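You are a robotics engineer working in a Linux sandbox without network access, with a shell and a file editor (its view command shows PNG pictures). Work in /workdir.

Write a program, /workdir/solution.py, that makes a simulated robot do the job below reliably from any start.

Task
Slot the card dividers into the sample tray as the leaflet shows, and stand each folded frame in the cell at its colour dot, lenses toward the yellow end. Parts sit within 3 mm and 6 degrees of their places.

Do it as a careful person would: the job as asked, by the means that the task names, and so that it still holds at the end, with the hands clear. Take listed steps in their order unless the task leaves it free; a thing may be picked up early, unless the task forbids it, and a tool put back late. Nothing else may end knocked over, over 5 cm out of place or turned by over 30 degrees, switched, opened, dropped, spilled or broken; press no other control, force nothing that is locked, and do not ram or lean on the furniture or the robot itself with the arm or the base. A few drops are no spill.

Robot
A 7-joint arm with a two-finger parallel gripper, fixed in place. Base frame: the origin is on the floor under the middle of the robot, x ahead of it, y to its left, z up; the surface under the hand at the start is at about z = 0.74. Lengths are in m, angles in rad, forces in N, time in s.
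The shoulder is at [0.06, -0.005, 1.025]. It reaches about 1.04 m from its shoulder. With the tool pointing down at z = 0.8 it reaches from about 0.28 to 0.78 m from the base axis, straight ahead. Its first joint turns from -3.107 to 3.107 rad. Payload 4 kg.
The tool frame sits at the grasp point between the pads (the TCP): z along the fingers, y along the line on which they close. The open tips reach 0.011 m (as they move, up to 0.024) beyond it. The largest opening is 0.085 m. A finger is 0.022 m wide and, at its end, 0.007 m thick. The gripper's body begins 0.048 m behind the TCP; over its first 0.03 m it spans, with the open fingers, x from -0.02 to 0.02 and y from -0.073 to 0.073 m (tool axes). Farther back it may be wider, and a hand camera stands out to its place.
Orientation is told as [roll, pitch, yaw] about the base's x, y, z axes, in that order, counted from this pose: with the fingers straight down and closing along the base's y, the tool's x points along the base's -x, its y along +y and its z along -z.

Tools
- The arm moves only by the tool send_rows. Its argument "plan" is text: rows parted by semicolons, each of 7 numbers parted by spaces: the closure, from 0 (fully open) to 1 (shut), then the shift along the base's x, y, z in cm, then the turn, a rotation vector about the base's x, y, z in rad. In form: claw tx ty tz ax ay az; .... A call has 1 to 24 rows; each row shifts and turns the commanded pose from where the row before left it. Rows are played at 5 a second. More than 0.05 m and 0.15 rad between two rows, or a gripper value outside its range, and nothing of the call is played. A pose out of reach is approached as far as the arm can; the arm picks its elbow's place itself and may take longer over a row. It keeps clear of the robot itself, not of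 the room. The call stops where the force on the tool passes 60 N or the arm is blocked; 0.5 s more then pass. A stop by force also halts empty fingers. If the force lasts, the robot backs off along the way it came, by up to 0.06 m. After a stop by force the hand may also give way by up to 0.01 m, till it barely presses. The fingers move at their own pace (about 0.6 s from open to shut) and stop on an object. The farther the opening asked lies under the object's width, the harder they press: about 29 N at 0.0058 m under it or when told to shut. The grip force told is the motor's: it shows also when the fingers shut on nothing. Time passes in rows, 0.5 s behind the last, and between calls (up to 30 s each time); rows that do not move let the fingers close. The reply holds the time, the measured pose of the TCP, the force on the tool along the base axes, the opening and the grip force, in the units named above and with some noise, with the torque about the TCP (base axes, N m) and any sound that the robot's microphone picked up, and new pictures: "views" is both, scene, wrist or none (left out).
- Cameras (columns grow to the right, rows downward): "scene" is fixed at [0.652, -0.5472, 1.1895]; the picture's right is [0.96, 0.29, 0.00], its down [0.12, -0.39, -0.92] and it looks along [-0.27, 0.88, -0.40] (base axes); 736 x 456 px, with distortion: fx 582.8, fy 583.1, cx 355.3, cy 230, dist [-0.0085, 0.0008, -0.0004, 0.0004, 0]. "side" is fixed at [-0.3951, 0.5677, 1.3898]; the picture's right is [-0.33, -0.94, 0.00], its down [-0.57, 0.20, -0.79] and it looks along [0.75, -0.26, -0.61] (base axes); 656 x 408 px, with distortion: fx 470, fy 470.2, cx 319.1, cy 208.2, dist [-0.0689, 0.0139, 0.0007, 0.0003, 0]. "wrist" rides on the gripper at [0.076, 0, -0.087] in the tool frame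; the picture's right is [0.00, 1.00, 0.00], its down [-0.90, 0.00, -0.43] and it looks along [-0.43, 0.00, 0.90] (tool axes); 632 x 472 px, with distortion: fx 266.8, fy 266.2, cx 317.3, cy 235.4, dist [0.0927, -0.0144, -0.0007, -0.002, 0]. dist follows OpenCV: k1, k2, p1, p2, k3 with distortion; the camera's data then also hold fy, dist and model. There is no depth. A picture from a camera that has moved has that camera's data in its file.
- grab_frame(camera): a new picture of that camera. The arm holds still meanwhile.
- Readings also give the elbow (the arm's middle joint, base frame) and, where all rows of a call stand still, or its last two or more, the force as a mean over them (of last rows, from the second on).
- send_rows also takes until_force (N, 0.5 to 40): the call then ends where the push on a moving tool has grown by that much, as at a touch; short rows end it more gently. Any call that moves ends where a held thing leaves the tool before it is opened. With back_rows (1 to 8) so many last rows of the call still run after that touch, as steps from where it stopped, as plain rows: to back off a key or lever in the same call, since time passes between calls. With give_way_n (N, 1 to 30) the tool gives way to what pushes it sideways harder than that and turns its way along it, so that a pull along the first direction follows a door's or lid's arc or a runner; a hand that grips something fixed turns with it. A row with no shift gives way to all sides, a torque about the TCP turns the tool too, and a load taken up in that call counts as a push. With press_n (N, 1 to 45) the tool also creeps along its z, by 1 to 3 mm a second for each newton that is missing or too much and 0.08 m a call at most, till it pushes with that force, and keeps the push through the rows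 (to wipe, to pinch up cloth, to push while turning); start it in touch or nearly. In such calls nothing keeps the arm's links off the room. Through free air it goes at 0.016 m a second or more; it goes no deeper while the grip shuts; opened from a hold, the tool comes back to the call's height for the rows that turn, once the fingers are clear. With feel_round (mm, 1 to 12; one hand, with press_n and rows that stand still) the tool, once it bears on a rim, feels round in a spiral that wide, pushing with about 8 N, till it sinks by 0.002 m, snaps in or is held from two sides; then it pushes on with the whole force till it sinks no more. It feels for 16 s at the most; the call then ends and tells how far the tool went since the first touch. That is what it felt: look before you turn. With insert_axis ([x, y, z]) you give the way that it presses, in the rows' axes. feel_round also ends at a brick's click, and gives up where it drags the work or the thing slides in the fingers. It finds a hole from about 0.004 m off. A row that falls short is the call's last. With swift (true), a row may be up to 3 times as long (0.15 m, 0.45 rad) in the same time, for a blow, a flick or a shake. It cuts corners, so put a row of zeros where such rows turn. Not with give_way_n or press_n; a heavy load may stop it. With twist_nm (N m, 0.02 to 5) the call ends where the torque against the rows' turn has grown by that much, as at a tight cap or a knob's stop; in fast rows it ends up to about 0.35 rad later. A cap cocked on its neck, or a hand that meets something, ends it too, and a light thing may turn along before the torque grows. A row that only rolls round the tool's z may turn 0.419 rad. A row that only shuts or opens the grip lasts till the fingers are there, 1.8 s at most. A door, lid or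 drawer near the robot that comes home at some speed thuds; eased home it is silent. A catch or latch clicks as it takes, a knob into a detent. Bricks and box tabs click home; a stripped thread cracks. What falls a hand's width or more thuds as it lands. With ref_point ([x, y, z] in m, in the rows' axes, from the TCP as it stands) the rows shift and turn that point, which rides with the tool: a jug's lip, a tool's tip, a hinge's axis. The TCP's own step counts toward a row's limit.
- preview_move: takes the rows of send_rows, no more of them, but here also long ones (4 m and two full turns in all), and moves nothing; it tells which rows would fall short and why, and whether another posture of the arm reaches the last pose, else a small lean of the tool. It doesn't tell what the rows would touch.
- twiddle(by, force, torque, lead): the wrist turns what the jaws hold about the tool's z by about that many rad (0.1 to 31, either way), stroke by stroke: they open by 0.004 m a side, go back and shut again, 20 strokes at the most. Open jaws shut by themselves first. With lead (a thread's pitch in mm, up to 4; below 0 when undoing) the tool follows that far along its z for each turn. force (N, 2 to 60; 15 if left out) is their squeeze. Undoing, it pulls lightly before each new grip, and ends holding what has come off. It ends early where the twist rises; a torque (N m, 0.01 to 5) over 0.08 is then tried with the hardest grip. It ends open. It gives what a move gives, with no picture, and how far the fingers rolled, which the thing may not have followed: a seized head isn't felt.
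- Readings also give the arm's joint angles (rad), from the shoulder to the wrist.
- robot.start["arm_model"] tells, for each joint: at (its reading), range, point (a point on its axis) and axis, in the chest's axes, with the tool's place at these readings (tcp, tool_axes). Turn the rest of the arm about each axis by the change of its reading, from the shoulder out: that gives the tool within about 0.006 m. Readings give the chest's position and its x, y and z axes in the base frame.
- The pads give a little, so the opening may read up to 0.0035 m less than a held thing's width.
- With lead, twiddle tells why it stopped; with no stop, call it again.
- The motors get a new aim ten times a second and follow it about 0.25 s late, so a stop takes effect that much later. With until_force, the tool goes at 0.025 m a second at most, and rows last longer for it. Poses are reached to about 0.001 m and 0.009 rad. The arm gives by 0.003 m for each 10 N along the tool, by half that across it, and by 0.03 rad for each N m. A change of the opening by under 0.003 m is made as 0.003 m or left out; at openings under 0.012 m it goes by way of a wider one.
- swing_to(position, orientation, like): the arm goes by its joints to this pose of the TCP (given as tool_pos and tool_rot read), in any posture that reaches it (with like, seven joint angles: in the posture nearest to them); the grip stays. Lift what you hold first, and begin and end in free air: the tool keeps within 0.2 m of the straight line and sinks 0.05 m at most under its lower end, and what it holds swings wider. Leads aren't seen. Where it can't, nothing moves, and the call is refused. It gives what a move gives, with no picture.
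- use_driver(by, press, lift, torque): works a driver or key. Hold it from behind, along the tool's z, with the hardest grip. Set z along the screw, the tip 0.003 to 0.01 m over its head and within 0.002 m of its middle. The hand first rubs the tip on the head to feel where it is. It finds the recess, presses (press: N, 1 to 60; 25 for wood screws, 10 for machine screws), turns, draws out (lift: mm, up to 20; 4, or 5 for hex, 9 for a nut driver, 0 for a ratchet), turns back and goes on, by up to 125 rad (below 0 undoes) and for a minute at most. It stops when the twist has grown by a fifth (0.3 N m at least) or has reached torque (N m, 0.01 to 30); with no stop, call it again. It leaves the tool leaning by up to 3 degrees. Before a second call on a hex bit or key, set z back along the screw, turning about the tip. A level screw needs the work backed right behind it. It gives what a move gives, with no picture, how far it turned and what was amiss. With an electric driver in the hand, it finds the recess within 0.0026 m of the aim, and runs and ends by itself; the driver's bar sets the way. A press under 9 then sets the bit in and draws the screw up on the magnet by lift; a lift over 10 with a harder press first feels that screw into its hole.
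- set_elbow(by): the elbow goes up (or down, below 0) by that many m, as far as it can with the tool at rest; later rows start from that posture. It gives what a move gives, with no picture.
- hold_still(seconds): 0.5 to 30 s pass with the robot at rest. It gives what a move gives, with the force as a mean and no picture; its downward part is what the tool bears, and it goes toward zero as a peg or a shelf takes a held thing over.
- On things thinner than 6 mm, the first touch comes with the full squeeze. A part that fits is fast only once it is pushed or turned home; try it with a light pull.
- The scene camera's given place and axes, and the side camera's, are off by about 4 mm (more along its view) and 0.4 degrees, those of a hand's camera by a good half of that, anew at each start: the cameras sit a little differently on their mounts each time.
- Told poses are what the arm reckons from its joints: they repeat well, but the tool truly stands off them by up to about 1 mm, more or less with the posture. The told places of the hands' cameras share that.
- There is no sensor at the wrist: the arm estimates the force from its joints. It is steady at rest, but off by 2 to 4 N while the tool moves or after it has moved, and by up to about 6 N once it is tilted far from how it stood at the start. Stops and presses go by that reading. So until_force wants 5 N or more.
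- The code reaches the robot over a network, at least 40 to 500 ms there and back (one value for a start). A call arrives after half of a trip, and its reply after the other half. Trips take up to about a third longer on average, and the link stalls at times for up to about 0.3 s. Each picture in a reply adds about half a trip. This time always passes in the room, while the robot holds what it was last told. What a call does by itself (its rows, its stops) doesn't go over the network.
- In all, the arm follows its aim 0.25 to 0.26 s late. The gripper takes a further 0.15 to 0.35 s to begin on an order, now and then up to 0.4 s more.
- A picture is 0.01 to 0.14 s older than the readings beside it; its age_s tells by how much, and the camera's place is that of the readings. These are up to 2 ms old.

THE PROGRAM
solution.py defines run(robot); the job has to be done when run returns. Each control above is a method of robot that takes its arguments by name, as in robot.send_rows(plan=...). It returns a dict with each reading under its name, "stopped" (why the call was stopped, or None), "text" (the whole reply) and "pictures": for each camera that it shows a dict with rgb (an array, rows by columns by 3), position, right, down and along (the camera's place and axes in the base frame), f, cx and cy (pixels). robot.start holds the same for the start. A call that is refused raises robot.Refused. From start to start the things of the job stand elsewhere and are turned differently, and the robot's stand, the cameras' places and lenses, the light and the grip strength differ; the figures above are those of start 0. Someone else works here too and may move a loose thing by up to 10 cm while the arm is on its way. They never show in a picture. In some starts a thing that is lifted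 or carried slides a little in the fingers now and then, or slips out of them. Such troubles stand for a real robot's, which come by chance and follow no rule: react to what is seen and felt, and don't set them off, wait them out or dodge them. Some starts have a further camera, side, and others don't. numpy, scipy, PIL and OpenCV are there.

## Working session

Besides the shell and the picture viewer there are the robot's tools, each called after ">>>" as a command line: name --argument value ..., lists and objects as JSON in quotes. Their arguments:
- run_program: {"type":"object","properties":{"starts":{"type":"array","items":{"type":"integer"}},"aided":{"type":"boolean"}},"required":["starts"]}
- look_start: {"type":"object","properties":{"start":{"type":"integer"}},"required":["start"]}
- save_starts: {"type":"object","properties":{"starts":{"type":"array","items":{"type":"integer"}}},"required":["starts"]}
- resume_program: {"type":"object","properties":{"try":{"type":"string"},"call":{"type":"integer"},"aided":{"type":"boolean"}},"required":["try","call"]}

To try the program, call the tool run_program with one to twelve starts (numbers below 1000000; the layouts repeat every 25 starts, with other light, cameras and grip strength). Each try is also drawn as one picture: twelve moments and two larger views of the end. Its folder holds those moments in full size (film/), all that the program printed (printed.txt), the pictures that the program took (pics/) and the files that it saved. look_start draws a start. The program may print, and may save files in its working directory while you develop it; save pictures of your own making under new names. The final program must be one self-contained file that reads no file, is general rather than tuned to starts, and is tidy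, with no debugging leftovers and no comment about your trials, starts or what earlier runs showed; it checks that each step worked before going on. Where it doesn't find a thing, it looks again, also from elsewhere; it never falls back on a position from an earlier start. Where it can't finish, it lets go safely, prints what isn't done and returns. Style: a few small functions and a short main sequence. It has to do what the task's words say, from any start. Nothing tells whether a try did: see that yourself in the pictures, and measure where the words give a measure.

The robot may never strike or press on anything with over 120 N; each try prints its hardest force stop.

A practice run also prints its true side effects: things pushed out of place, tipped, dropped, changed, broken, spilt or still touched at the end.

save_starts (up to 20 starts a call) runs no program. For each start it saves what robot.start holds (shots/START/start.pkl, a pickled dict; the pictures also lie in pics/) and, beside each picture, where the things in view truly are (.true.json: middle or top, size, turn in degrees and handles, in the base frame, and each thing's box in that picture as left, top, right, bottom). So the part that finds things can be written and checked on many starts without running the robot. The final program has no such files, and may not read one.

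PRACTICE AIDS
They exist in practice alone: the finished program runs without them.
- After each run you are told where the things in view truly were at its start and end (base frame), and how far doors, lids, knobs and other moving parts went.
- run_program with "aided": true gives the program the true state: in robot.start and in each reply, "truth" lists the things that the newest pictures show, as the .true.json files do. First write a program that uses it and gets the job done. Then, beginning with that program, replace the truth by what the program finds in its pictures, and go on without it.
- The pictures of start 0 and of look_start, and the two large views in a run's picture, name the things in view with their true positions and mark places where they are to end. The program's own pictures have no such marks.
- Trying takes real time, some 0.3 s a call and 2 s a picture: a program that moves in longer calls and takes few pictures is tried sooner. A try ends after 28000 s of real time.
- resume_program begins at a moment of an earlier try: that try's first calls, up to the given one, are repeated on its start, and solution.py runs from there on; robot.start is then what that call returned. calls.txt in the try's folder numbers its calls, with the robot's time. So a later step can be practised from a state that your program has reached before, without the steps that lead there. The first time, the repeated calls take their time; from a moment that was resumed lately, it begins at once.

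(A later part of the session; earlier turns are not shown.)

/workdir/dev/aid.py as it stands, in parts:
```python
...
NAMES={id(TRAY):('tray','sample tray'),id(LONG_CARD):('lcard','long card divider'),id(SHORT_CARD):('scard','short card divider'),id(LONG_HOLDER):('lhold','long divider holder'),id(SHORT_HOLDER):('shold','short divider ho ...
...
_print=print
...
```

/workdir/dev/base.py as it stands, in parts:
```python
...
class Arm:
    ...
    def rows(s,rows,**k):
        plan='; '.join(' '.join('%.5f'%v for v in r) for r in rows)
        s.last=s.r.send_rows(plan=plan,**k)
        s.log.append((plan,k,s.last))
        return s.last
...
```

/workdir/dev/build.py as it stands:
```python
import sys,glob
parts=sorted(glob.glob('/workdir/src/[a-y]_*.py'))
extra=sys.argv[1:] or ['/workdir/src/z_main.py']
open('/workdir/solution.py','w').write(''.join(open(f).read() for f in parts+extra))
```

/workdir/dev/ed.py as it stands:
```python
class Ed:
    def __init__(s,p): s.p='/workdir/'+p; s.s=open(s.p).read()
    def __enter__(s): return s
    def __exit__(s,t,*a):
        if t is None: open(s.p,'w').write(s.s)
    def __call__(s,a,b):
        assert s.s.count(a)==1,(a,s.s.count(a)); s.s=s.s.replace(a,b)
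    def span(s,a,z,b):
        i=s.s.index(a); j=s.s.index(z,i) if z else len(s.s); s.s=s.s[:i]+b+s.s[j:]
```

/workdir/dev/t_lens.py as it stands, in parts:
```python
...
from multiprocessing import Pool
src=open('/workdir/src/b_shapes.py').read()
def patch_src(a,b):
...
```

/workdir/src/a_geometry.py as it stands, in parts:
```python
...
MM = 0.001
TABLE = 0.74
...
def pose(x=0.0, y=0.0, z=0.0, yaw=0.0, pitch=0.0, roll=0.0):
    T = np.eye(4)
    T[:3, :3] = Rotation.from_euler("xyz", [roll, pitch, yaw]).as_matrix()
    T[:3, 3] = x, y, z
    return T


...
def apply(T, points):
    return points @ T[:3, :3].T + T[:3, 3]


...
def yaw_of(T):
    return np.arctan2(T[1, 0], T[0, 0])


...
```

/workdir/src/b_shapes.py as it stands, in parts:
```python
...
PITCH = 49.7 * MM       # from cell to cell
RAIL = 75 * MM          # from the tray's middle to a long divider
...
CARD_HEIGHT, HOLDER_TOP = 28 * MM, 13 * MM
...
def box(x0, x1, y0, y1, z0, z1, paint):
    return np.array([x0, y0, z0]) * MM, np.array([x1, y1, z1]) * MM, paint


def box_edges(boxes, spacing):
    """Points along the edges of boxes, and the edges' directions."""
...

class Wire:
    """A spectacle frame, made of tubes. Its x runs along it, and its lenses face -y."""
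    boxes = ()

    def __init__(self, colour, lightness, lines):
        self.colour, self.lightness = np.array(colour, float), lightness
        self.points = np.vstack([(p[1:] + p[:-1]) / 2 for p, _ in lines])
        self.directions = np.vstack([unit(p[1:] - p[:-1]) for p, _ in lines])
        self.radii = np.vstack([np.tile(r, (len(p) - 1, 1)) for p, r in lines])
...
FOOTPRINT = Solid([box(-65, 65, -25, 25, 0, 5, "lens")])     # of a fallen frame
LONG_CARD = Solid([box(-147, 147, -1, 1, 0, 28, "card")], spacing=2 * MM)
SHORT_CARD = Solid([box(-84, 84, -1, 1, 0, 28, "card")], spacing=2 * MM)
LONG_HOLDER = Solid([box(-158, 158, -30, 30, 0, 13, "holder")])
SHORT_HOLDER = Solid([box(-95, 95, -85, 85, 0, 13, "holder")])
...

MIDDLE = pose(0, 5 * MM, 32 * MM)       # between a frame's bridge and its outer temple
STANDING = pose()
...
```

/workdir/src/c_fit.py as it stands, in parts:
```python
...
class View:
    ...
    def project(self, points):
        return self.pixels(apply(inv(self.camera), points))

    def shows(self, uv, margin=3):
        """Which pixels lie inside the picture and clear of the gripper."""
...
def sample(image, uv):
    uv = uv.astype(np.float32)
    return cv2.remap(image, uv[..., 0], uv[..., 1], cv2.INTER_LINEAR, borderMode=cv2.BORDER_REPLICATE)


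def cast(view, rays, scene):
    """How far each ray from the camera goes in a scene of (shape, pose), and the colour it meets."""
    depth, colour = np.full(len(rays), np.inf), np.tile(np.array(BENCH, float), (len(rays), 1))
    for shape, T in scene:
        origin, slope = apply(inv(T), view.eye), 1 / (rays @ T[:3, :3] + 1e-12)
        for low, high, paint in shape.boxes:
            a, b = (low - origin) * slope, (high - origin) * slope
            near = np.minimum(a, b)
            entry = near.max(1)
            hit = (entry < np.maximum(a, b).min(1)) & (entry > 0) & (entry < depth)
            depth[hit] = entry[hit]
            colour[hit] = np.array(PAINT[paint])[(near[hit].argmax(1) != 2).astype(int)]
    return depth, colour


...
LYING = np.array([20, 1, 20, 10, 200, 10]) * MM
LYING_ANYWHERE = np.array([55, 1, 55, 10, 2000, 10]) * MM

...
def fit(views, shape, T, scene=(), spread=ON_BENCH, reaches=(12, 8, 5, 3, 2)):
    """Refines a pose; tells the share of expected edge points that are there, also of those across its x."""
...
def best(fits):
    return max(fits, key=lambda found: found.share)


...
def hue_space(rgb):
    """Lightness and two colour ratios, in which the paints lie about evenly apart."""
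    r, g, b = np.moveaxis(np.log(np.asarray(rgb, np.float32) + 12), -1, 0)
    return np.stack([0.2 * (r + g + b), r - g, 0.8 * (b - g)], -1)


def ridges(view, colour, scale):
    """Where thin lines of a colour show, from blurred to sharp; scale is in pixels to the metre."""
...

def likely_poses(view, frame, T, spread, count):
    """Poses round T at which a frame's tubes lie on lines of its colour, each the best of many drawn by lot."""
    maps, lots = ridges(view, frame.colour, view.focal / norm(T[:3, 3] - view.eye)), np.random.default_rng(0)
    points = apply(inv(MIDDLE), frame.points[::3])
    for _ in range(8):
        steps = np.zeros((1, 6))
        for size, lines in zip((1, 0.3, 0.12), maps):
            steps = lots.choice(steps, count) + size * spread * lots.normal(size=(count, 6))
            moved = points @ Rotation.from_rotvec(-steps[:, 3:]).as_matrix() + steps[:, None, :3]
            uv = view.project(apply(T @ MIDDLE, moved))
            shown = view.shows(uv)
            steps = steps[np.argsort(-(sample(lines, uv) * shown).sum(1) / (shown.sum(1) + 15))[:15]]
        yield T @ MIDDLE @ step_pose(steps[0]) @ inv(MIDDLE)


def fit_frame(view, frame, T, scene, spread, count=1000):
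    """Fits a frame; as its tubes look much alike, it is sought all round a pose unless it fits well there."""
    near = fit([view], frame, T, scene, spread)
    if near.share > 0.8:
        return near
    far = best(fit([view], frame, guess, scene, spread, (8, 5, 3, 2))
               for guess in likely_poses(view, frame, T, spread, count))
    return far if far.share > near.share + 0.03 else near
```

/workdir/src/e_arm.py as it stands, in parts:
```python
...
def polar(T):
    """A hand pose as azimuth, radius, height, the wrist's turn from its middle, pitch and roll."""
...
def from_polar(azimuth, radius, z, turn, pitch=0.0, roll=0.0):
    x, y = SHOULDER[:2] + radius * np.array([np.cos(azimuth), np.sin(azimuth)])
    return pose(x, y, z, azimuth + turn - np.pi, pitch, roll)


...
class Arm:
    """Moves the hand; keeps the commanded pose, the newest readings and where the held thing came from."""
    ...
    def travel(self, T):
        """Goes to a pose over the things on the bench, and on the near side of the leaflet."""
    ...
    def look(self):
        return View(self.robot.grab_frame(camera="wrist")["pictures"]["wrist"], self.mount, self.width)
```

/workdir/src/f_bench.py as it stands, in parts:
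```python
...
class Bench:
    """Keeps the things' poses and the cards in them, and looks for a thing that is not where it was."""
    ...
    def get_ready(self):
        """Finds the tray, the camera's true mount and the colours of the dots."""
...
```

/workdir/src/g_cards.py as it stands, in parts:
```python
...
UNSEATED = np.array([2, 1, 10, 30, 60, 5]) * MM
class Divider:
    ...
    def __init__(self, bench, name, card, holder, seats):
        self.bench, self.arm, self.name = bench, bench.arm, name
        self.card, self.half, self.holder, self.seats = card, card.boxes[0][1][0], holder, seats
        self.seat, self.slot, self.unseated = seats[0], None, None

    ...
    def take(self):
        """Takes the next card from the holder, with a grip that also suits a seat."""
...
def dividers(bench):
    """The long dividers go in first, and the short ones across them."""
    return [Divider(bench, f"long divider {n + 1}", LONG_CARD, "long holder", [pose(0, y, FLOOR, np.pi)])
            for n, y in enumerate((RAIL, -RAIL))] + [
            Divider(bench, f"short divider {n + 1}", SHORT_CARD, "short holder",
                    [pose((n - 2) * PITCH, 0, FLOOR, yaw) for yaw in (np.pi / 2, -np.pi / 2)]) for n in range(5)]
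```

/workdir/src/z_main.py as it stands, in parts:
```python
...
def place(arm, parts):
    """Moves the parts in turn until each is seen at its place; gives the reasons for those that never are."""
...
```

```bash
cd /workdir/dev; cp -r ../src /workdir/src_021; cat > /tmp/e4.py <<'EOF'
from ed import Ed
with Ed('src/c_fit.py') as r:
    r("[(near[hit].argmax(1) != 2).astype(int)]","[(abs(T[2, near[hit].argmax(1)]) < 0.7).astype(int)]")
    r.span('def likely_poses(','def fit_frame(','''def likely_poses(maps, points, weights, T, spread, count):
    """Poses round T at which weighted points meet high values in the views' maps, each the best of many lots."""
    lots = np.random.default_rng(0)
    for _ in range(8):
        steps = np.zeros((1, 6))
        for stage, size in enumerate((1, 0.3, 0.12)):
            steps, score = lots.choice(steps, count) + size * spread * lots.normal(size=(count, 6)), 0
            moved = apply(T, points @ Rotation.from_euler("xyz", steps[:, 3:]).inv().as_matrix() + steps[:, None, :3])
            for view, blurred in maps.items():
                uv = view.project(moved)
                shown = view.shows(uv)
                score += (sample(blurred[stage], uv) * shown * weights).sum(1) / (shown.sum(1) + 15)
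            steps = steps[np.argsort(-score)[:15]]
        yield T @ pose(*steps[0, :3], *steps[0, :2:-1])


''')
    r('''    far = best(fit([view], frame, guess, scene, spread, (8, 5, 3, 2))
               for guess in likely_poses(view, frame, T, spread, count))
''','''    maps = {view: ridges(view, frame.colour, view.focal / norm(T[:3, 3] - view.eye))}
    guesses = likely_poses(maps, apply(inv(MIDDLE), frame.points[::3]), 1, T @ MIDDLE, spread, count)
    far = best(fit([view], frame, guess @ inv(MIDDLE), scene, spread, (8, 5, 3, 2)) for guess in guesses)
''')
    s=r.s+'''

def card_map(view, scene):
    """1 where a pixel has a card's colour, else -1, and 0 on the scene's things of about that colour."""
    _, red, blue = hue_space(view.rgb).transpose(2, 0, 1)
    tan = np.where((red > 0.12) & (red < 0.55) & (blue < -0.22) & (blue < -0.8 * red), 1, -1).astype(np.float32)
    for shape, T in scene:
        for part in (part for part in shape.boxes if part[2] in ("card", "yellow")):
            uv = view.project(apply(T, box_edges([part], 8 * MM)[0]))
            for piece in np.int32(uv[uv[:, 0] > -1000][None]):
                if len(piece):
                    cv2.fillConvexPoly(tan, cv2.convexHull(piece), 0)
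    return [cv2.GaussianBlur(tan, (0, 0), blur) for blur in (8, 4, 1.5)]


def fit_loose_card(views, card, T, scene):
    """Fits a card that lies anyhow near a pose on the bench; its notches tell its top edge from its foot."""
    def notched(T):
        spots = apply(T, card.notches + np.array([[[x, 0, 0]] for x in (-5, 0, 5)]) * MM)
        seen = [(sample(view.rgb, uv), view.shows(uv).all(0)) for view in views for uv in [view.project(spots)]]
        return sum((np.minimum(norm(a - b, axis=1), norm(c - b, axis=1)) * shown).sum() for (a, b, c), shown in seen)

    along = np.linspace(-1, 1, 15)
    face = [(x * (card.half - 4 * MM), 0, z * MM) for x in along for z in (-10, 0, 10)]
    round_it = [(x * card.half, 0, z * MM) for x in along for z in (-19, 19)]
    round_it += [(x * (card.half + out * MM), 0, z * MM) for x in (-1, 1) for out in (5, 15) for z in (-8, 8)]
    guesses = likely_poses({view: card_map(view, scene) for view in views}, np.array(face + round_it),
                           np.repeat([1, -1], [len(face), len(round_it)]), T, DROPPED, 3000)
    found = best(fit(views, card, guess @ inv(CENTRE), scene, UNSEATED) for guess in guesses)
    return found._replace(pose=max(found.pose, found.pose @ CENTRE @ pose(roll=np.pi) @ inv(CENTRE), key=notched))
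'''
    r.s=s.replace('''            for piece in np.int32(uv[uv[:, 0] > -1000][None]):
                if len(piece):
                    cv2.fillConvexPoly(tan, cv2.convexHull(piece), 0)
''','''            if (uv > -1000).any():
                cv2.fillConvexPoly(tan, cv2.convexHull(np.int32(uv[uv[:, 0] > -1000])), 0)
''').replace('scene, UNSEATED) for guess','scene, TUMBLED) for guess')
    r('LYING_ANYWHERE =','DROPPED = np.array([40, 40, 10, 1200, 80, 300]) * MM\nTUMBLED = np.array([5, 5, 5, 200, 50, 50]) * MM\nLYING_ANYWHERE =')
with Ed('src/b_shapes.py') as r:
    r('class Wire:','''class Card(Solid):
    """A divider: its x runs along it, and its z from its foot to its top edge."""

    def __init__(self, half, notches):
        super().__init__([box(-half, half, -1, 1, 0, 28, "card")], spacing=2 * MM)
        self.half, self.notches = half * MM, np.array(notches)


class Wire:''')
    r.span('LONG_CARD =','LONG_HOLDER =','''LONG_CARD = Card(147, [(n * PITCH, 0, 21 * MM) for n in range(-2, 3)])
SHORT_CARD = Card(84, [(x, 0, 7 * MM) for x in (-RAIL, RAIL)])
''')
    r('MIDDLE = pose(','CENTRE = pose(z=CARD_HEIGHT / 2)        # of a card\nMIDDLE = pose(')
with Ed('src/g_cards.py') as r:
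    r('card, card.boxes[0][1][0], holder','card, card.half, holder')
EOF
PYTHONPATH=. python3 /tmp/e4.py; cat > x_cdrop.py <<'EOF'

def drop_run(robot, longs):
    """Lets each card go at some row of its way, and looks at it."""
    arm = Arm(robot); bench = Bench(arm); bench.get_ready()
    lots = np.random.default_rng(int(abs(bench.poses['tray'][0,3])*1e5))
    for d in dividers(bench):
        if d.card is LONG_CARD and not longs: place(arm, [d]); continue
        if d.card is SHORT_CARD and longs: break
        held = d.take(); bench.cards[d.holder] = [e for e in bench.cards[d.holder] if e is not d.slot]
        way = []; play = arm.play; aim = arm.aim
        arm.play = lambda poses, **k: way.extend(poses) or True
        arm.travel(bench.poses['tray'] @ pose(0, -0.7 * d.seat[1, 3]) @ d.seat @ pose(0.022, 0, 0.06) @ inv(held)); del arm.play
        way = way[:24]; k = lots.integers(1, len(way)); rows = []
        for n, T in enumerate(way):
            turn = Rotation.from_matrix(T[:3, :3] @ arm.aim[:3, :3].T).as_rotvec()
            rows.append(" ".join(f"{v:.5f}" for v in (1 if n < k - 1 else .93, *100 * (T - arm.aim)[:3, 3], *turn))); arm.aim = T
        arm.readings = robot.send_rows(plan="; ".join(rows)); arm.aim = arm.hand; arm.taken_at = None; arm.claw = .93
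        T = way[min(k + 1, len(way) - 1)] @ held; T = pose(*T[:2, 3], TABLE + .015, yaw_of(T))
        yield d, T
def _run(robot):
    import os
    for d, T in drop_run(robot, int(robot.start['tool_pos'][0] * 1e4) % 3 == 0):
        arm = d.arm; az, r = polar(T)[:2]; views = []
        for da, dr, turn in ((-.12, 0, 1.57), (0, -.1, 0), (.12, 0, -1.57)):
            arm.travel(from_polar(az + da, min(r + dr, .62), TABLE + .17, turn)); views.append(arm.look())
        scene = [p for n in d.bench.cards for p in d.bench.scene(n)]
        SPY.log[-1]['drop'] = (d.card is LONG_CARD, T, [(NAMES[id(s)][0], P_) for s, P_ in scene])
        t = [t for t in SPY.now if 'card' in t['name'] and all(norm(apply(P_, CENTRE[:3,3]) - t['centre']) > .004 for s, P_ in scene if isinstance(s, Card))]
        _print(d.name, [(t['centre'], t['yaw'], t['tilt'], t['foot_top_z']) for t in t][-1:])
EOF
cd ..; python3 dev/build.py src/z_main.py dev/aid.py dev/x_cdrop.py && python3 -c "import solution"
```

```text
(no output)
```

>>> run_program --starts '[1,2,3,4]' --aided true

```text
start 1: the program ran to its end; ended at 286 s after 141 calls; force stops 0; side effects: none; picture: runs/022_start1/film.png
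truly, at the start (base frame, m): sample tray middle [0.499, 0.384, 0.75], turned -58.0 degrees; long card divider middle [0.298, 0.269, 0.758], turned -39.0 degrees; long card divider middle [0.322, 0.299, 0.758], turned -39.0 degrees; short card divider middle [0.215, 0.669, 0.758], turned 79.0 degrees; short card divider middle [0.25, 0.662, 0.758], turned 79.0 degrees; short card divider middle [0.285, 0.655, 0.758], turned 79.0 degrees; short card divider middle [0.32, 0.648, 0.758], turned 79.0 degrees; short card divider middle [0.356, 0.64, 0.758], turned 79.0 degrees; sample frame middle [0.713, 0.211, 0.761], turned -137.0 degrees; sample frame middle [0.533, 0.103, 0.761], turned 53.0 degrees; sample frame middle [0.823, 0.147, 0.761], turned 117.0 degrees; sample frame middle [0.767, 0.07, 0.761], turned -29.0 degrees; sample frame middle [0.687, 0.271, 0.761], turned 34.0 degrees; sample frame middle [0.619, 0.075, 0.761], turned -130.0 degrees; long divider holder middle [0.31, 0.284, 0.746], turned -39.0 degrees; left temple middle [0.519, 0.109, 0.766], turned to 8.0 degrees (shut 8.0, open 90.0)
truly, at the end (base frame, m): sample tray middle [0.5, 0.384, 0.75], turned -58.0 degrees; long card divider middle [0.57, 0.424, 0.758], turned -58.0 degrees; long card divider middle [0.444, 0.345, 0.758], turned -58.0 degrees; short card divider middle [0.358, 0.511, 0.741], turned 47.0 degrees; short card divider middle [0.258, 0.637, 0.754], turned 79.0 degrees; short card divider middle [0.496, 0.361, 0.762], turned 32.0 degrees; short card divider middle [0.489, 0.361, 0.766], turned 40.0 degrees; short card divider middle [0.542, 0.288, 0.767], turned 31.0 degrees; sample frame middle [0.713, 0.211, 0.761], turned -137.0 degrees; sample frame middle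 [0.533, 0.103, 0.761], turned 53.0 degrees; sample frame middle [0.823, 0.147, 0.761], turned 117.0 degrees; sample frame middle [0.767, 0.07, 0.761], turned -29.0 degrees; sample frame middle [0.687, 0.271, 0.761], turned 34.0 degrees; sample frame middle [0.619, 0.075, 0.761], turned -130.0 degrees; left temple middle [0.676, 0.281, 0.766], turned to 8.0 degrees (shut 8.0, open 90.0); right temple middle [0.687, 0.277, 0.766], turned to 0.0 degrees (shut 0.0, open 90.0)
truly, parts that move: left temple turns from 8 (shut) to 90 (open) degrees: 8 at the start, 8 to 8 on the way, 8 at the end; right temple turns from 0 (shut) to 90 (open) degrees: 0 at the start, 0 to 0 on the way, 0 at the end; right temple turns from 0 (shut) to 90 (open) degrees: 0 at the start, 0 to 0 on the way, 0 at the end; right temple turns from 0 (shut) to 90 (open) degrees: 0 at the start, 0 to 0 on the way, 0 at the end
short divider 1 [([0.358, 0.511, 0.741], 47.0, 90, [0.74, 0.742])]
short divider 2 [([0.258, 0.637, 0.754], 79.0, 90, [0.753, 0.755])]
short divider 3 [([0.496, 0.361, 0.763], 31.0, 90, [0.744, 0.781])]
short divider 4 [([0.489, 0.361, 0.766], 40.0, 92, [0.748, 0.785])]
short divider 5 [([0.542, 0.288, 0.767], 31.0, 6, [0.744, 0.79])]
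TILTED short card divider [0.358, 0.511, 0.741] 47.0 90 [0.74, 0.742]
TILTED short card divider [0.258, 0.637, 0.754] 79.0 90 [0.753, 0.755]
TILTED short card divider [0.496, 0.361, 0.762] 32.0 90 [0.744, 0.781]
TILTED short card divider [0.489, 0.361, 0.766] 40.0 92 [0.748, 0.785]
again [] dots True pics 48 calls 141 time 285.6

start 2: the program ran to its end; ended at 283 s after 151 calls; force stops 0; side effects: none; picture: runs/022_start2/film.png
truly, at the start (base frame, m): sample tray middle [0.563, 0.392, 0.75], turned -43.0 degrees; long card divider middle [0.399, 0.269, 0.758], turned -50.0 degrees; long card divider middle [0.428, 0.293, 0.758], turned -50.0 degrees; short card divider middle [0.288, 0.642, 0.758], turned 41.0 degrees; short card divider middle [0.312, 0.615, 0.758], turned 41.0 degrees; short card divider middle [0.336, 0.588, 0.758], turned 41.0 degrees; short card divider middle [0.36, 0.561, 0.758], turned 41.0 degrees; short card divider middle [0.383, 0.534, 0.758], turned 41.0 degrees; sample frame middle [0.792, 0.233, 0.761], turned -151.0 degrees; sample frame middle [0.622, 0.151, 0.761], turned -135.0 degrees; sample frame middle [0.876, 0.084, 0.761], turned 61.0 degrees; sample frame middle [0.73, 0.019, 0.761], turned 171.0 degrees; sample frame middle [0.747, 0.289, 0.761], turned 62.0 degrees; sample frame middle [0.66, 0.089, 0.761], turned -129.0 degrees; right temple middle [0.623, 0.145, 0.766], turned to 0.0 degrees (shut 0.0, open 90.0); left temple middle [0.635, 0.143, 0.766], turned to 8.0 degrees (shut 8.0, open 90.0)
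truly, at the end (base frame, m): sample tray middle [0.563, 0.392, 0.75], turned -43.0 degrees; long card divider middle [0.621, 0.448, 0.758], turned -43.0 degrees; long card divider middle [0.52, 0.339, 0.758], turned -43.0 degrees; short card divider middle [0.271, 0.598, 0.767], turned 42.0 degrees; short card divider middle [0.483, 0.456, 0.763], turned 44.0 degrees; short card divider middle [0.409, 0.511, 0.741], turned 42.0 degrees; short card divider middle [0.355, 0.549, 0.767], turned 41.0 degrees; short card divider middle [0.462, 0.462, 0.763], turned 45.0 degrees; sample frame middle [0.792, 0.233, 0.761], turned -151.0 degrees; sample frame middle [0.622, 0.151, 0.761], turned -135.0 degrees; sample frame middle [0.876, 0.084, 0.761], turned 61.0 degrees; sample frame middle [0.73, 0.019, 0.761], turned 171.0 degrees; sample frame middle [0.747, 0.289, 0.761], turned 62.0 degrees; sample frame middle [0.66, 0.089, 0.761], turned -129.0 degrees; short divider holder middle [0.336, 0.588, 0.746], turned -49.0 degrees; steel test ball middle [0.216, 0.496, 0.752], turned -61.0 degrees
truly, parts that move: right temple turns from 0 (shut) to 90 (open) degrees: 0 at the start, 0 to 0 on the way, 0 at the end; left temple turns from 8 (shut) to 90 (open) degrees: 8 at the start, 8 to 8 on the way, 8 at the end
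short divider 1 [([0.462, 0.462, 0.763], 45.0, 90, [0.744, 0.782])]
short divider 2 [([0.462, 0.462, 0.763], 45.0, 90, [0.744, 0.782])]
short divider 3 [([0.462, 0.462, 0.763], 45.0, 90, [0.744, 0.782])]
short divider 4 [([0.462, 0.462, 0.763], 45.0, 90, [0.744, 0.782])]
short divider 5 [([0.462, 0.462, 0.763], 45.0, 90, [0.744, 0.782])]
TILTED short card divider [0.483, 0.456, 0.763] 44.0 91 [0.744, 0.782]
TILTED short card divider [0.409, 0.511, 0.741] 42.0 90 [0.74, 0.742]
TILTED short card divider [0.462, 0.462, 0.763] 45.0 90 [0.744, 0.782]
again [] dots True pics 48 calls 151 time 282.5

start 3: the program ran to its end; ended at 175 s after 61 calls; force stops 0; side effects: none; picture: runs/022_start3/film.png
truly, at the start (base frame, m): sample tray middle [0.49, 0.379, 0.75], turned -59.0 degrees; long card divider middle [0.338, 0.23, 0.758], turned -43.0 degrees; long card divider middle [0.364, 0.257, 0.758], turned -43.0 degrees; short card divider middle [0.23, 0.65, 0.758], turned 13.0 degrees; short card divider middle [0.239, 0.615, 0.758], turned 13.0 degrees; short card divider middle [0.247, 0.58, 0.758], turned 13.0 degrees; short card divider middle [0.255, 0.545, 0.758], turned 13.0 degrees; short card divider middle [0.264, 0.51, 0.758], turned 13.0 degrees; sample frame middle [0.756, 0.172, 0.761], turned 41.0 degrees; sample frame middle [0.557, 0.075, 0.761], turned 50.0 degrees; sample frame middle [0.806, 0.067, 0.761], turned -29.0 degrees; sample frame middle [0.693, 0.003, 0.761], turned -151.0 degrees; sample frame middle [0.712, 0.294, 0.761], turned 35.0 degrees; sample frame middle [0.626, 0.029, 0.761], turned -144.0 degrees; right temple middle [0.626, 0.023, 0.766], turned to 0.0 degrees (shut 0.0, open 90.0); left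 temple middle [0.637, 0.019, 0.766], turned to 8.0 degrees (shut 8.0, open 90.0)
truly, at the end (base frame, m): sample tray middle [0.49, 0.379, 0.75], turned -59.0 degrees; long card divider middle [0.491, 0.4, 0.754], turned -58.0 degrees; long card divider middle [0.37, 0.304, 0.749], turned -56.0 degrees; short card divider middle [0.23, 0.65, 0.758], turned 13.0 degrees; short card divider middle [0.239, 0.615, 0.758], turned 13.0 degrees; short card divider middle [0.247, 0.58, 0.758], turned 13.0 degrees; short card divider middle [0.255, 0.545, 0.758], turned 13.0 degrees; short card divider middle [0.264, 0.51, 0.758], turned 13.0 degrees; sample frame middle [0.756, 0.172, 0.761], turned 41.0 degrees; sample frame middle [0.557, 0.075, 0.761], turned 50.0 degrees; sample frame middle [0.806, 0.067, 0.761], turned -29.0 degrees; sample frame middle [0.693, 0.003, 0.761], turned -151.0 degrees; sample frame middle [0.712, 0.294, 0.761], turned 35.0 degrees; sample frame middle [0.626, 0.029, 0.761], turned -144.0 degrees; long divider holder middle [0.351, 0.244, 0.746], turned -43.0 degrees; short divider holder middle [0.247, 0.58, 0.746], turned -77.0 degrees
truly, parts that move: right temple turns from 0 (shut) to 90 (open) degrees: 0 at the start, 0 to 0 on the way, 0 at the end; left temple turns from 8 (shut) to 90 (open) degrees: 8 at the start, 8 to 8 on the way, 8 at the end
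long divider 1 [([0.37, 0.304, 0.749], -56.0, 100, [0.74, 0.759])]
long divider 2 [([0.37, 0.304, 0.749], -56.0, 100, [0.74, 0.759])]
TILTED long card divider [0.491, 0.4, 0.754] -58.0 90 [0.744, 0.764]
TILTED long card divider [0.37, 0.304, 0.749] -56.0 100 [0.74, 0.759]
again [] dots True pics 23 calls 61 time 173.8

start 4: the program ran to its end; ended at 323 s after 160 calls; force stops 0; side effects: none; picture: runs/022_start4/film.png
truly, at the start (base frame, m): sample tray middle [0.415, 0.36, 0.75], turned -46.0 degrees; long card divider middle [0.273, 0.181, 0.758], turned -41.0 degrees; long card divider middle [0.298, 0.21, 0.758], turned -41.0 degrees; short card divider middle [0.172, 0.628, 0.758], turned 66.0 degrees; short card divider middle [0.205, 0.613, 0.758], turned 66.0 degrees; short card divider middle [0.238, 0.599, 0.758], turned 66.0 degrees; short card divider middle [0.271, 0.584, 0.758], turned 66.0 degrees; short card divider middle [0.303, 0.569, 0.758], turned 66.0 degrees; sample frame middle [0.655, 0.162, 0.761], turned -140.0 degrees; sample frame middle [0.483, 0.083, 0.761], turned -120.0 degrees; sample frame middle [0.773, 0.132, 0.761], turned -170.0 degrees; sample frame middle [0.723, -0.032, 0.761], turned -123.0 degrees; sample frame middle [0.613, 0.214, 0.761], turned -137.0 degrees; sample frame middle [0.552, -0.031, 0.761], turned -151.0 degrees; long divider holder middle [0.286, 0.196, 0.746], turned -41.0 degrees; right temple middle [0.614, 0.207, 0.766], turned to 0.0 degrees (shut 0.0, open 90.0)
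truly, at the end (base frame, m): sample tray middle [0.415, 0.36, 0.75], turned -46.0 degrees; long card divider middle [0.369, 0.31, 0.758], turned -46.0 degrees; long card divider middle [0.476, 0.413, 0.758], turned -46.0 degrees; short card divider middle [0.323, 0.422, 0.764], turned 46.0 degrees; short card divider middle [0.201, 0.472, 0.75], turned 76.0 degrees; short card divider middle [0.414, 0.339, 0.762], turned 44.0 degrees; short card divider middle [0.364, 0.387, 0.763], turned 53.0 degrees; short card divider middle [0.282, 0.449, 0.765], turned 62.0 degrees; sample frame middle [0.655, 0.162, 0.761], turned -140.0 degrees; sample frame middle [0.483, 0.083, 0.761], turned -120.0 degrees; sample frame middle [0.773, 0.132, 0.761], turned -170.0 degrees; sample frame middle [0.723, -0.032, 0.761], turned -123.0 degrees; sample frame middle [0.613, 0.214, 0.761], turned -137.0 degrees; sample frame middle [0.552, -0.031, 0.761], turned -151.0 degrees; short divider holder middle [0.239, 0.598, 0.746], turned -25.0 degrees; steel test ball middle [0.094, 0.428, 0.752], turned -24.0 degrees
truly, parts that move: right temple turns from 0 (shut) to 90 (open) degrees: 0 at the start, 0 to 0 on the way, 0 at the end; left temple turns from 8 (shut) to 90 (open) degrees: 8 at the start, 8 to 8 on the way, 8 at the end
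short divider 1 [([0.323, 0.422, 0.764], 46.0, 90, [0.744, 0.783])]
short divider 2 [([0.207, 0.469, 0.75], 71.0, 89, [0.74, 0.761])]
short divider 3 [([0.414, 0.339, 0.762], 44.0, 90, [0.744, 0.781])]
short divider 4 [([0.364, 0.387, 0.763], 53.0, 92, [0.744, 0.782])]
short divider 5 [([0.282, 0.449, 0.765], 62.0, 69, [0.74, 0.789])]
TILTED short card divider [0.323, 0.422, 0.764] 46.0 90 [0.744, 0.783]
TILTED short card divider [0.201, 0.472, 0.75] 76.0 89 [0.74, 0.761]
TILTED short card divider [0.414, 0.339, 0.762] 44.0 90 [0.744, 0.781]
TILTED short card divider [0.364, 0.387, 0.763] 53.0 92 [0.744, 0.782]
TILTED short card divider [0.282, 0.449, 0.765] 62.0 69 [0.74, 0.789]
again [] dots True pics 49 calls 160 time 323.0
```

```bash
cd /workdir; ls; wc -l src/*; cat dev/build.py; cat src/a_geometry.py src/b_shapes.py
```

```text
dev
pics
runs
shots
solution.py
src
src_021
start0
v
   77 src/a_geometry.py
  167 src/b_shapes.py
  226 src/c_fit.py
  156 src/d_spot.py
  174 src/e_arm.py
  106 src/f_bench.py
  127 src/g_cards.py
  118 src/h_frames.py
   40 src/z_main.py
 1191 total
import sys,glob
parts=sorted(glob.glob('/workdir/src/[a-y]_*.py'))
extra=sys.argv[1:] or ['/workdir/src/z_main.py']
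open('/workdir/solution.py','w').write(''.join(open(f).read() for f in parts+extra))
"""Slots the card dividers into the sample tray and stands each frame in the cell at its dot.

Things are found by fitting shape models to the wrist camera's pictures. Poses are 4 x 4
matrices in the base frame. The "hand" frame is the tool frame with z up: the fingers close
along its y, and the camera sits on its -x side.
"""
from collections import namedtuple
from contextlib import suppress

import cv2
import numpy as np
from numpy.linalg import inv, norm
from scipy.optimize import linear_sum_assignment
from scipy.spatial import cKDTree
from scipy.spatial.transform import Rotation

MM = 0.001
TABLE = 0.74


class Trouble(Exception):
    """A step did not work."""


# ---------------------------------------------------------------- poses

def pose(x=0.0, y=0.0, z=0.0, yaw=0.0, pitch=0.0, roll=0.0):
    T = np.eye(4)
    T[:3, :3] = Rotation.from_euler("xyz", [roll, pitch, yaw]).as_matrix()
    T[:3, 3] = x, y, z
    return T


def step_pose(step):
    """The pose for a shift and a rotation vector."""
    T = np.eye(4)
    T[:3, :3] = Rotation.from_rotvec(step[3:]).as_matrix()
    T[:3, 3] = step[:3]
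    return T


def pose_step(T):
    return np.r_[T[:3, 3], Rotation.from_matrix(T[:3, :3]).as_rotvec()]


def apply(T, points):
    return points @ T[:3, :3].T + T[:3, 3]


def unit(v):
    return v / (norm(v, axis=-1, keepdims=True) + 1e-12)


def wrap(angle):
    return (angle + np.pi) % (2 * np.pi) - np.pi


def yaw_of(T):
    return np.arctan2(T[1, 0], T[0, 0])


def raised(T, by):
    return pose(z=by) @ T


def slid(T, to):
    """A pose shifted and turned over the bench to meet another; it keeps its height and its tilt."""
    return pose(*to[:2, 3], T[2, 3], yaw_of(to @ inv(T))) @ pose(*-T[:3, 3]) @ T


def upright(T):
    return T[2, 2] > 0.65


FLIPS = pose(), pose(yaw=np.pi)
MOUNT = pose(-0.0757, 0, 0.0864, pitch=-0.4454) @ pose(yaw=np.pi / 2, roll=np.pi)


# ---------------------------------------------------------------- shapes (sizes in mm)

BENCH = (70, 145, 105)
PAINT = {  # colour of the top and of the sides
    "wall": ((95, 90, 85), (35, 32, 30)), "yellow": ((250, 210, 85), (170, 120, 25)),
    "felt": ((215, 205, 190),) * 2, "label": ((245, 240, 230),) * 2,
    "card": ((215, 160, 85), (115, 75, 28)), "holder": ((140, 133, 130), (55, 60, 58)),
    "lens": ((88, 92, 80),) * 2, "finger": ((35, 35, 33),) * 2}
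FRAME_COLOURS = {"black": (35, 40, 38), "red": (150, 35, 30), "brown": (115, 65, 35),
                 "blue": (35, 55, 130), "pink": (215, 140, 150), "green": (35, 85, 50)}
DOT_COLOURS = {"black": (95, 90, 88), "red": (225, 95, 85), "brown": (155, 110, 85),
               "blue": (110, 135, 200), "pink": (245, 180, 195), "green": (115, 180, 115)}
PITCH = 49.7 * MM       # from cell to cell
RAIL = 75 * MM          # from the tray's middle to a long divider
FLOOR = 4 * MM          # of the tray, and of the holders' slots
CARD_HEIGHT, HOLDER_TOP = 28 * MM, 13 * MM
LONG_SLOTS, SHORT_SLOTS = np.array([19, -19]) * MM, np.array([72, 36, 0, -36, -72]) * MM    # in the holders
TIP = 24.2 * MM           # of nearly shut fingers, below the TCP


def contrast(colours, step, lightness):
    """How far colours go along a step in colour, with that much weight on lightness."""
    weight = step - (1 - lightness) * step.mean(-1, keepdims=True)
    return (colours * weight).sum(-1) / ((step * weight).sum(-1) + 1e-9)


def box(x0, x1, y0, y1, z0, z1, paint):
    return np.array([x0, y0, z0]) * MM, np.array([x1, y1, z1]) * MM, paint


def box_edges(boxes, spacing):
    """Points along the edges of boxes, and the edges' directions."""
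    points, directions = [], []
    for low, high, _ in boxes:
        for axis in np.flatnonzero(high - low > 1.5 * MM):
            n = int((high - low)[axis] / spacing) + 1
            for corner in ((0, 0), (0, 1), (1, 0), (1, 1)):
                share = np.insert(np.tile(np.array(corner, float), (n, 1)), axis, (np.arange(n) + 0.5) / n, 1)
                points.append(low + share * (high - low))
                directions.append(np.tile(np.eye(3)[axis], (n, 1)))
    return np.vstack(points), np.vstack(directions)


class Solid:
    """A thing made of painted boxes, with round dots on it."""
    lightness = 0.15    # counts little on its edges, as shadows lie beside them

    def __init__(self, boxes, dots=(), spacing=4 * MM):
        self.boxes, self.dots = boxes, np.reshape(dots, (-1, 3))
        self.points, self.directions = box_edges(boxes, spacing)

    def outline(self, view, T, scene):
        """Edge points in sight (own frame), the way across each (base frame) and the step in colour."""
        rays = apply(T, self.points) - view.eye
        across = unit(np.cross(rays, self.directions @ T[:3, :3].T))
        probes = [cast(view, unit(rays) + across * px / view.focal, [(self, T), *scene])
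                  for px in (-2, -0.3, 0.3, 2)]
        (_, far_a), (depth_a, a), (depth_b, b), (_, far_b) = probes
        keep = (abs(np.minimum(depth_a, depth_b) - norm(rays, axis=1)) < 2 * MM) & (norm(b - a, axis=1) > 70)
        keep &= (abs(contrast(np.array([far_a - a, far_b - b]), b - a, self.lightness)) < 0.4).all(0)
        ring = np.array([[np.cos(t), np.sin(t), 0] for t in np.arange(12) * np.pi / 6])
        rims = (self.dots[:, None] + 6 * MM * ring).reshape(-1, 3)
        outward = np.tile(ring, (len(self.dots), 1)) @ T[:3, :3].T
        sight = apply(T, rims) - view.eye
        clear = cast(view, unit(sight), scene)[0] > norm(sight, axis=1)
        tangent = np.cross(T[:3, 2], outward)
        return (np.vstack([self.points[keep], rims[clear]]),
                np.vstack([across[keep], unit(np.cross(tangent, -sight))[clear]]),
                np.vstack([(b - a)[keep], np.full((clear.sum(), 3), 90.0)]))


class Card(Solid):
    """A divider: its x runs along it, and its z from its foot to its top edge."""

    def __init__(self, half, notches):
        super().__init__([box(-half, half, -1, 1, 0, 28, "card")], spacing=2 * MM)
        self.half, self.notches = half * MM, np.array(notches)


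class Wire:
    """A spectacle frame, made of tubes. Its x runs along it, and its lenses face -y."""
    boxes = ()

    def __init__(self, colour, lightness, lines):
        self.colour, self.lightness = np.array(colour, float), lightness
        self.points = np.vstack([(p[1:] + p[:-1]) / 2 for p, _ in lines])
        self.directions = np.vstack([unit(p[1:] - p[:-1]) for p, _ in lines])
        self.radii = np.vstack([np.tile(r, (len(p) - 1, 1)) for p, r in lines])

    def outline(self, view, T, scene):
        sight = apply(inv(T), view.eye) - self.points
        across = np.cross(sight, self.directions)
        slanted = np.tile(norm(across, axis=1) > 0.2 * norm(sight, axis=1), 2)
        across = unit(across)
        half = norm(across * self.radii, axis=1, keepdims=True)
        points = np.vstack([self.points + half * across, self.points - half * across])
        outward = np.vstack([across, -across]) @ T[:3, :3].T
        rays = apply(T, points) - view.eye
        beside = unit(rays) + outward * 2 / view.focal
        depth, behind = cast(view, beside, [(LENSES, T), *scene])
        keep = slanted & (depth > norm(rays, axis=1) - 4 * MM) & ~self.covers(view, T, beside)
        step = behind - self.colour
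        step -= step.mean(1, keepdims=True) * (behind == PAINT["lens"][0]).all(1, keepdims=True)    # by hue alone
        keep &= norm(step, axis=1) > 30
        return points[keep], outward[keep], step[keep]

    def covers(self, view, T, rays):
        """Which of the rays from the camera meet a tube."""
        rays, centres = unit(rays @ T[:3, :3]), self.points - apply(inv(T), view.eye)
        miss = centres[None] - (rays @ centres.T)[..., None] * rays[:, None]
        return (norm(miss / self.radii, axis=2) < 1).any(1)


def tube(corners, radii):
    """A line of even short steps through the corners, with the tube's radii along x, y and z."""
    corners = np.array(corners, float)
    along = np.r_[0, np.cumsum(norm(np.diff(corners, axis=0), axis=1))]
    at = np.linspace(0, along[-1], int(along[-1] / 2) + 2)
    return np.stack([np.interp(at, along, c) for c in corners.T], 1) * MM, np.array(radii) * MM


def frame_lines():
    lines = [tube([(-8, -4.5, 30.4), (0, -5.5, 30.4), (8, -4.5, 30.4)], (1.7, 2.4, 1.7))]
    rim = [(34.6 + sx * (14.3 + 0.9 * sz) + 11.6 * np.cos(t), 21.3 + sz * 7.5 + 11.6 * np.sin(t))
           for k, (sx, sz) in enumerate(((1, 1), (-1, 1), (-1, -1), (1, -1)))
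           for t in (k + np.linspace(0, 1, 5)) * np.pi / 2]
    for side, fold in ((1, np.radians(8)), (-1, 0)):
        temple = [(side * (67.5 - s * np.cos(fold)), 5.5 + s * np.sin(fold), z)
                  for s, z in ((0, 32.1), (84, 32), (100, 24.8), (122, 3.7))]
        lines += [tube([(side * x, -3.9 - x / 36 + x * x / 670, z) for x, z in rim + rim[:1]], (2.1, 2.4, 2.1)),
                  tube(temple, (2.3, 1.45, 2.3)),
                  tube([(side * 60, -0.1, 32), (side * 66.4, 0.9, 32)], (2, 2.2, 2.5)),
                  tube([(side * 66.4, 0, 32), (side * 66.4, 6, 32)], (2, 2, 2.5))]
    return lines


def pads(opening):
    """The two finger pads in the hand frame."""
    half = opening / MM / 2
    tip = 11 + np.sqrt(57.5 ** 2 - (half - 5.5) ** 2) - 44
    return Solid([box(-11, 11, y, y + 7, -tip, 37 - tip, "finger") for y in (half, -half - 7)], spacing=1.5 * MM)


TRAY = Solid([box(-148, 148, -85, 85, 0, 4, "felt"), box(-159.6, -147.7, -102.8, 89.2, 0, 20, "yellow"),
              box(148, 152, -103, 89, 0, 20, "wall"), box(-148, 148, 85, 89, 0, 20, "wall"),
              box(-148, 148, -103, -85, 0, 20, "wall"), box(-143.8, 143.8, -101.6, -86.2, 20, 20.1, "label")],
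             [((i - 2.5) * PITCH, -93.9 * MM, 20.1 * MM) for i in range(6)])
LENSES = Solid([box(x - 24, x + 24, -2.6, -2.4, 4.3, 38.3, "lens") for x in (-34.6, 34.6)])
FOOTPRINT = Solid([box(-65, 65, -25, 25, 0, 5, "lens")])     # of a fallen frame
LONG_CARD = Card(147, [(n * PITCH, 0, 21 * MM) for n in range(-2, 3)])
SHORT_CARD = Card(84, [(x, 0, 7 * MM) for x in (-RAIL, RAIL)])
LONG_HOLDER = Solid([box(-158, 158, -30, 30, 0, 13, "holder")])
SHORT_HOLDER = Solid([box(-95, 95, -85, 85, 0, 13, "holder")])
FRAMES = {name: Wire(colour, {"green": 1.0, "pink": 0.0}.get(name, 0.15), frame_lines())
          for name, colour in FRAME_COLOURS.items()}
SHAPES = {"tray": TRAY, "long holder": LONG_HOLDER, "short holder": SHORT_HOLDER, **FRAMES}

CENTRE = pose(z=CARD_HEIGHT / 2)        # of a card
MIDDLE = pose(0, 5 * MM, 32 * MM)       # between a frame's bridge and its outer temple
STANDING = pose()
FACE_DOWN = pose(0, 21.3 * MM, 6.6 * MM, roll=np.pi / 2)
TOPPLED = pose(0, -27 * MM) @ FACE_DOWN     # from where it stood


def on_holder(T, holder):
    return (abs(inv(holder) @ T)[:2, 3] < SHORT_HOLDER.boxes[0][1][:2]).all()
```

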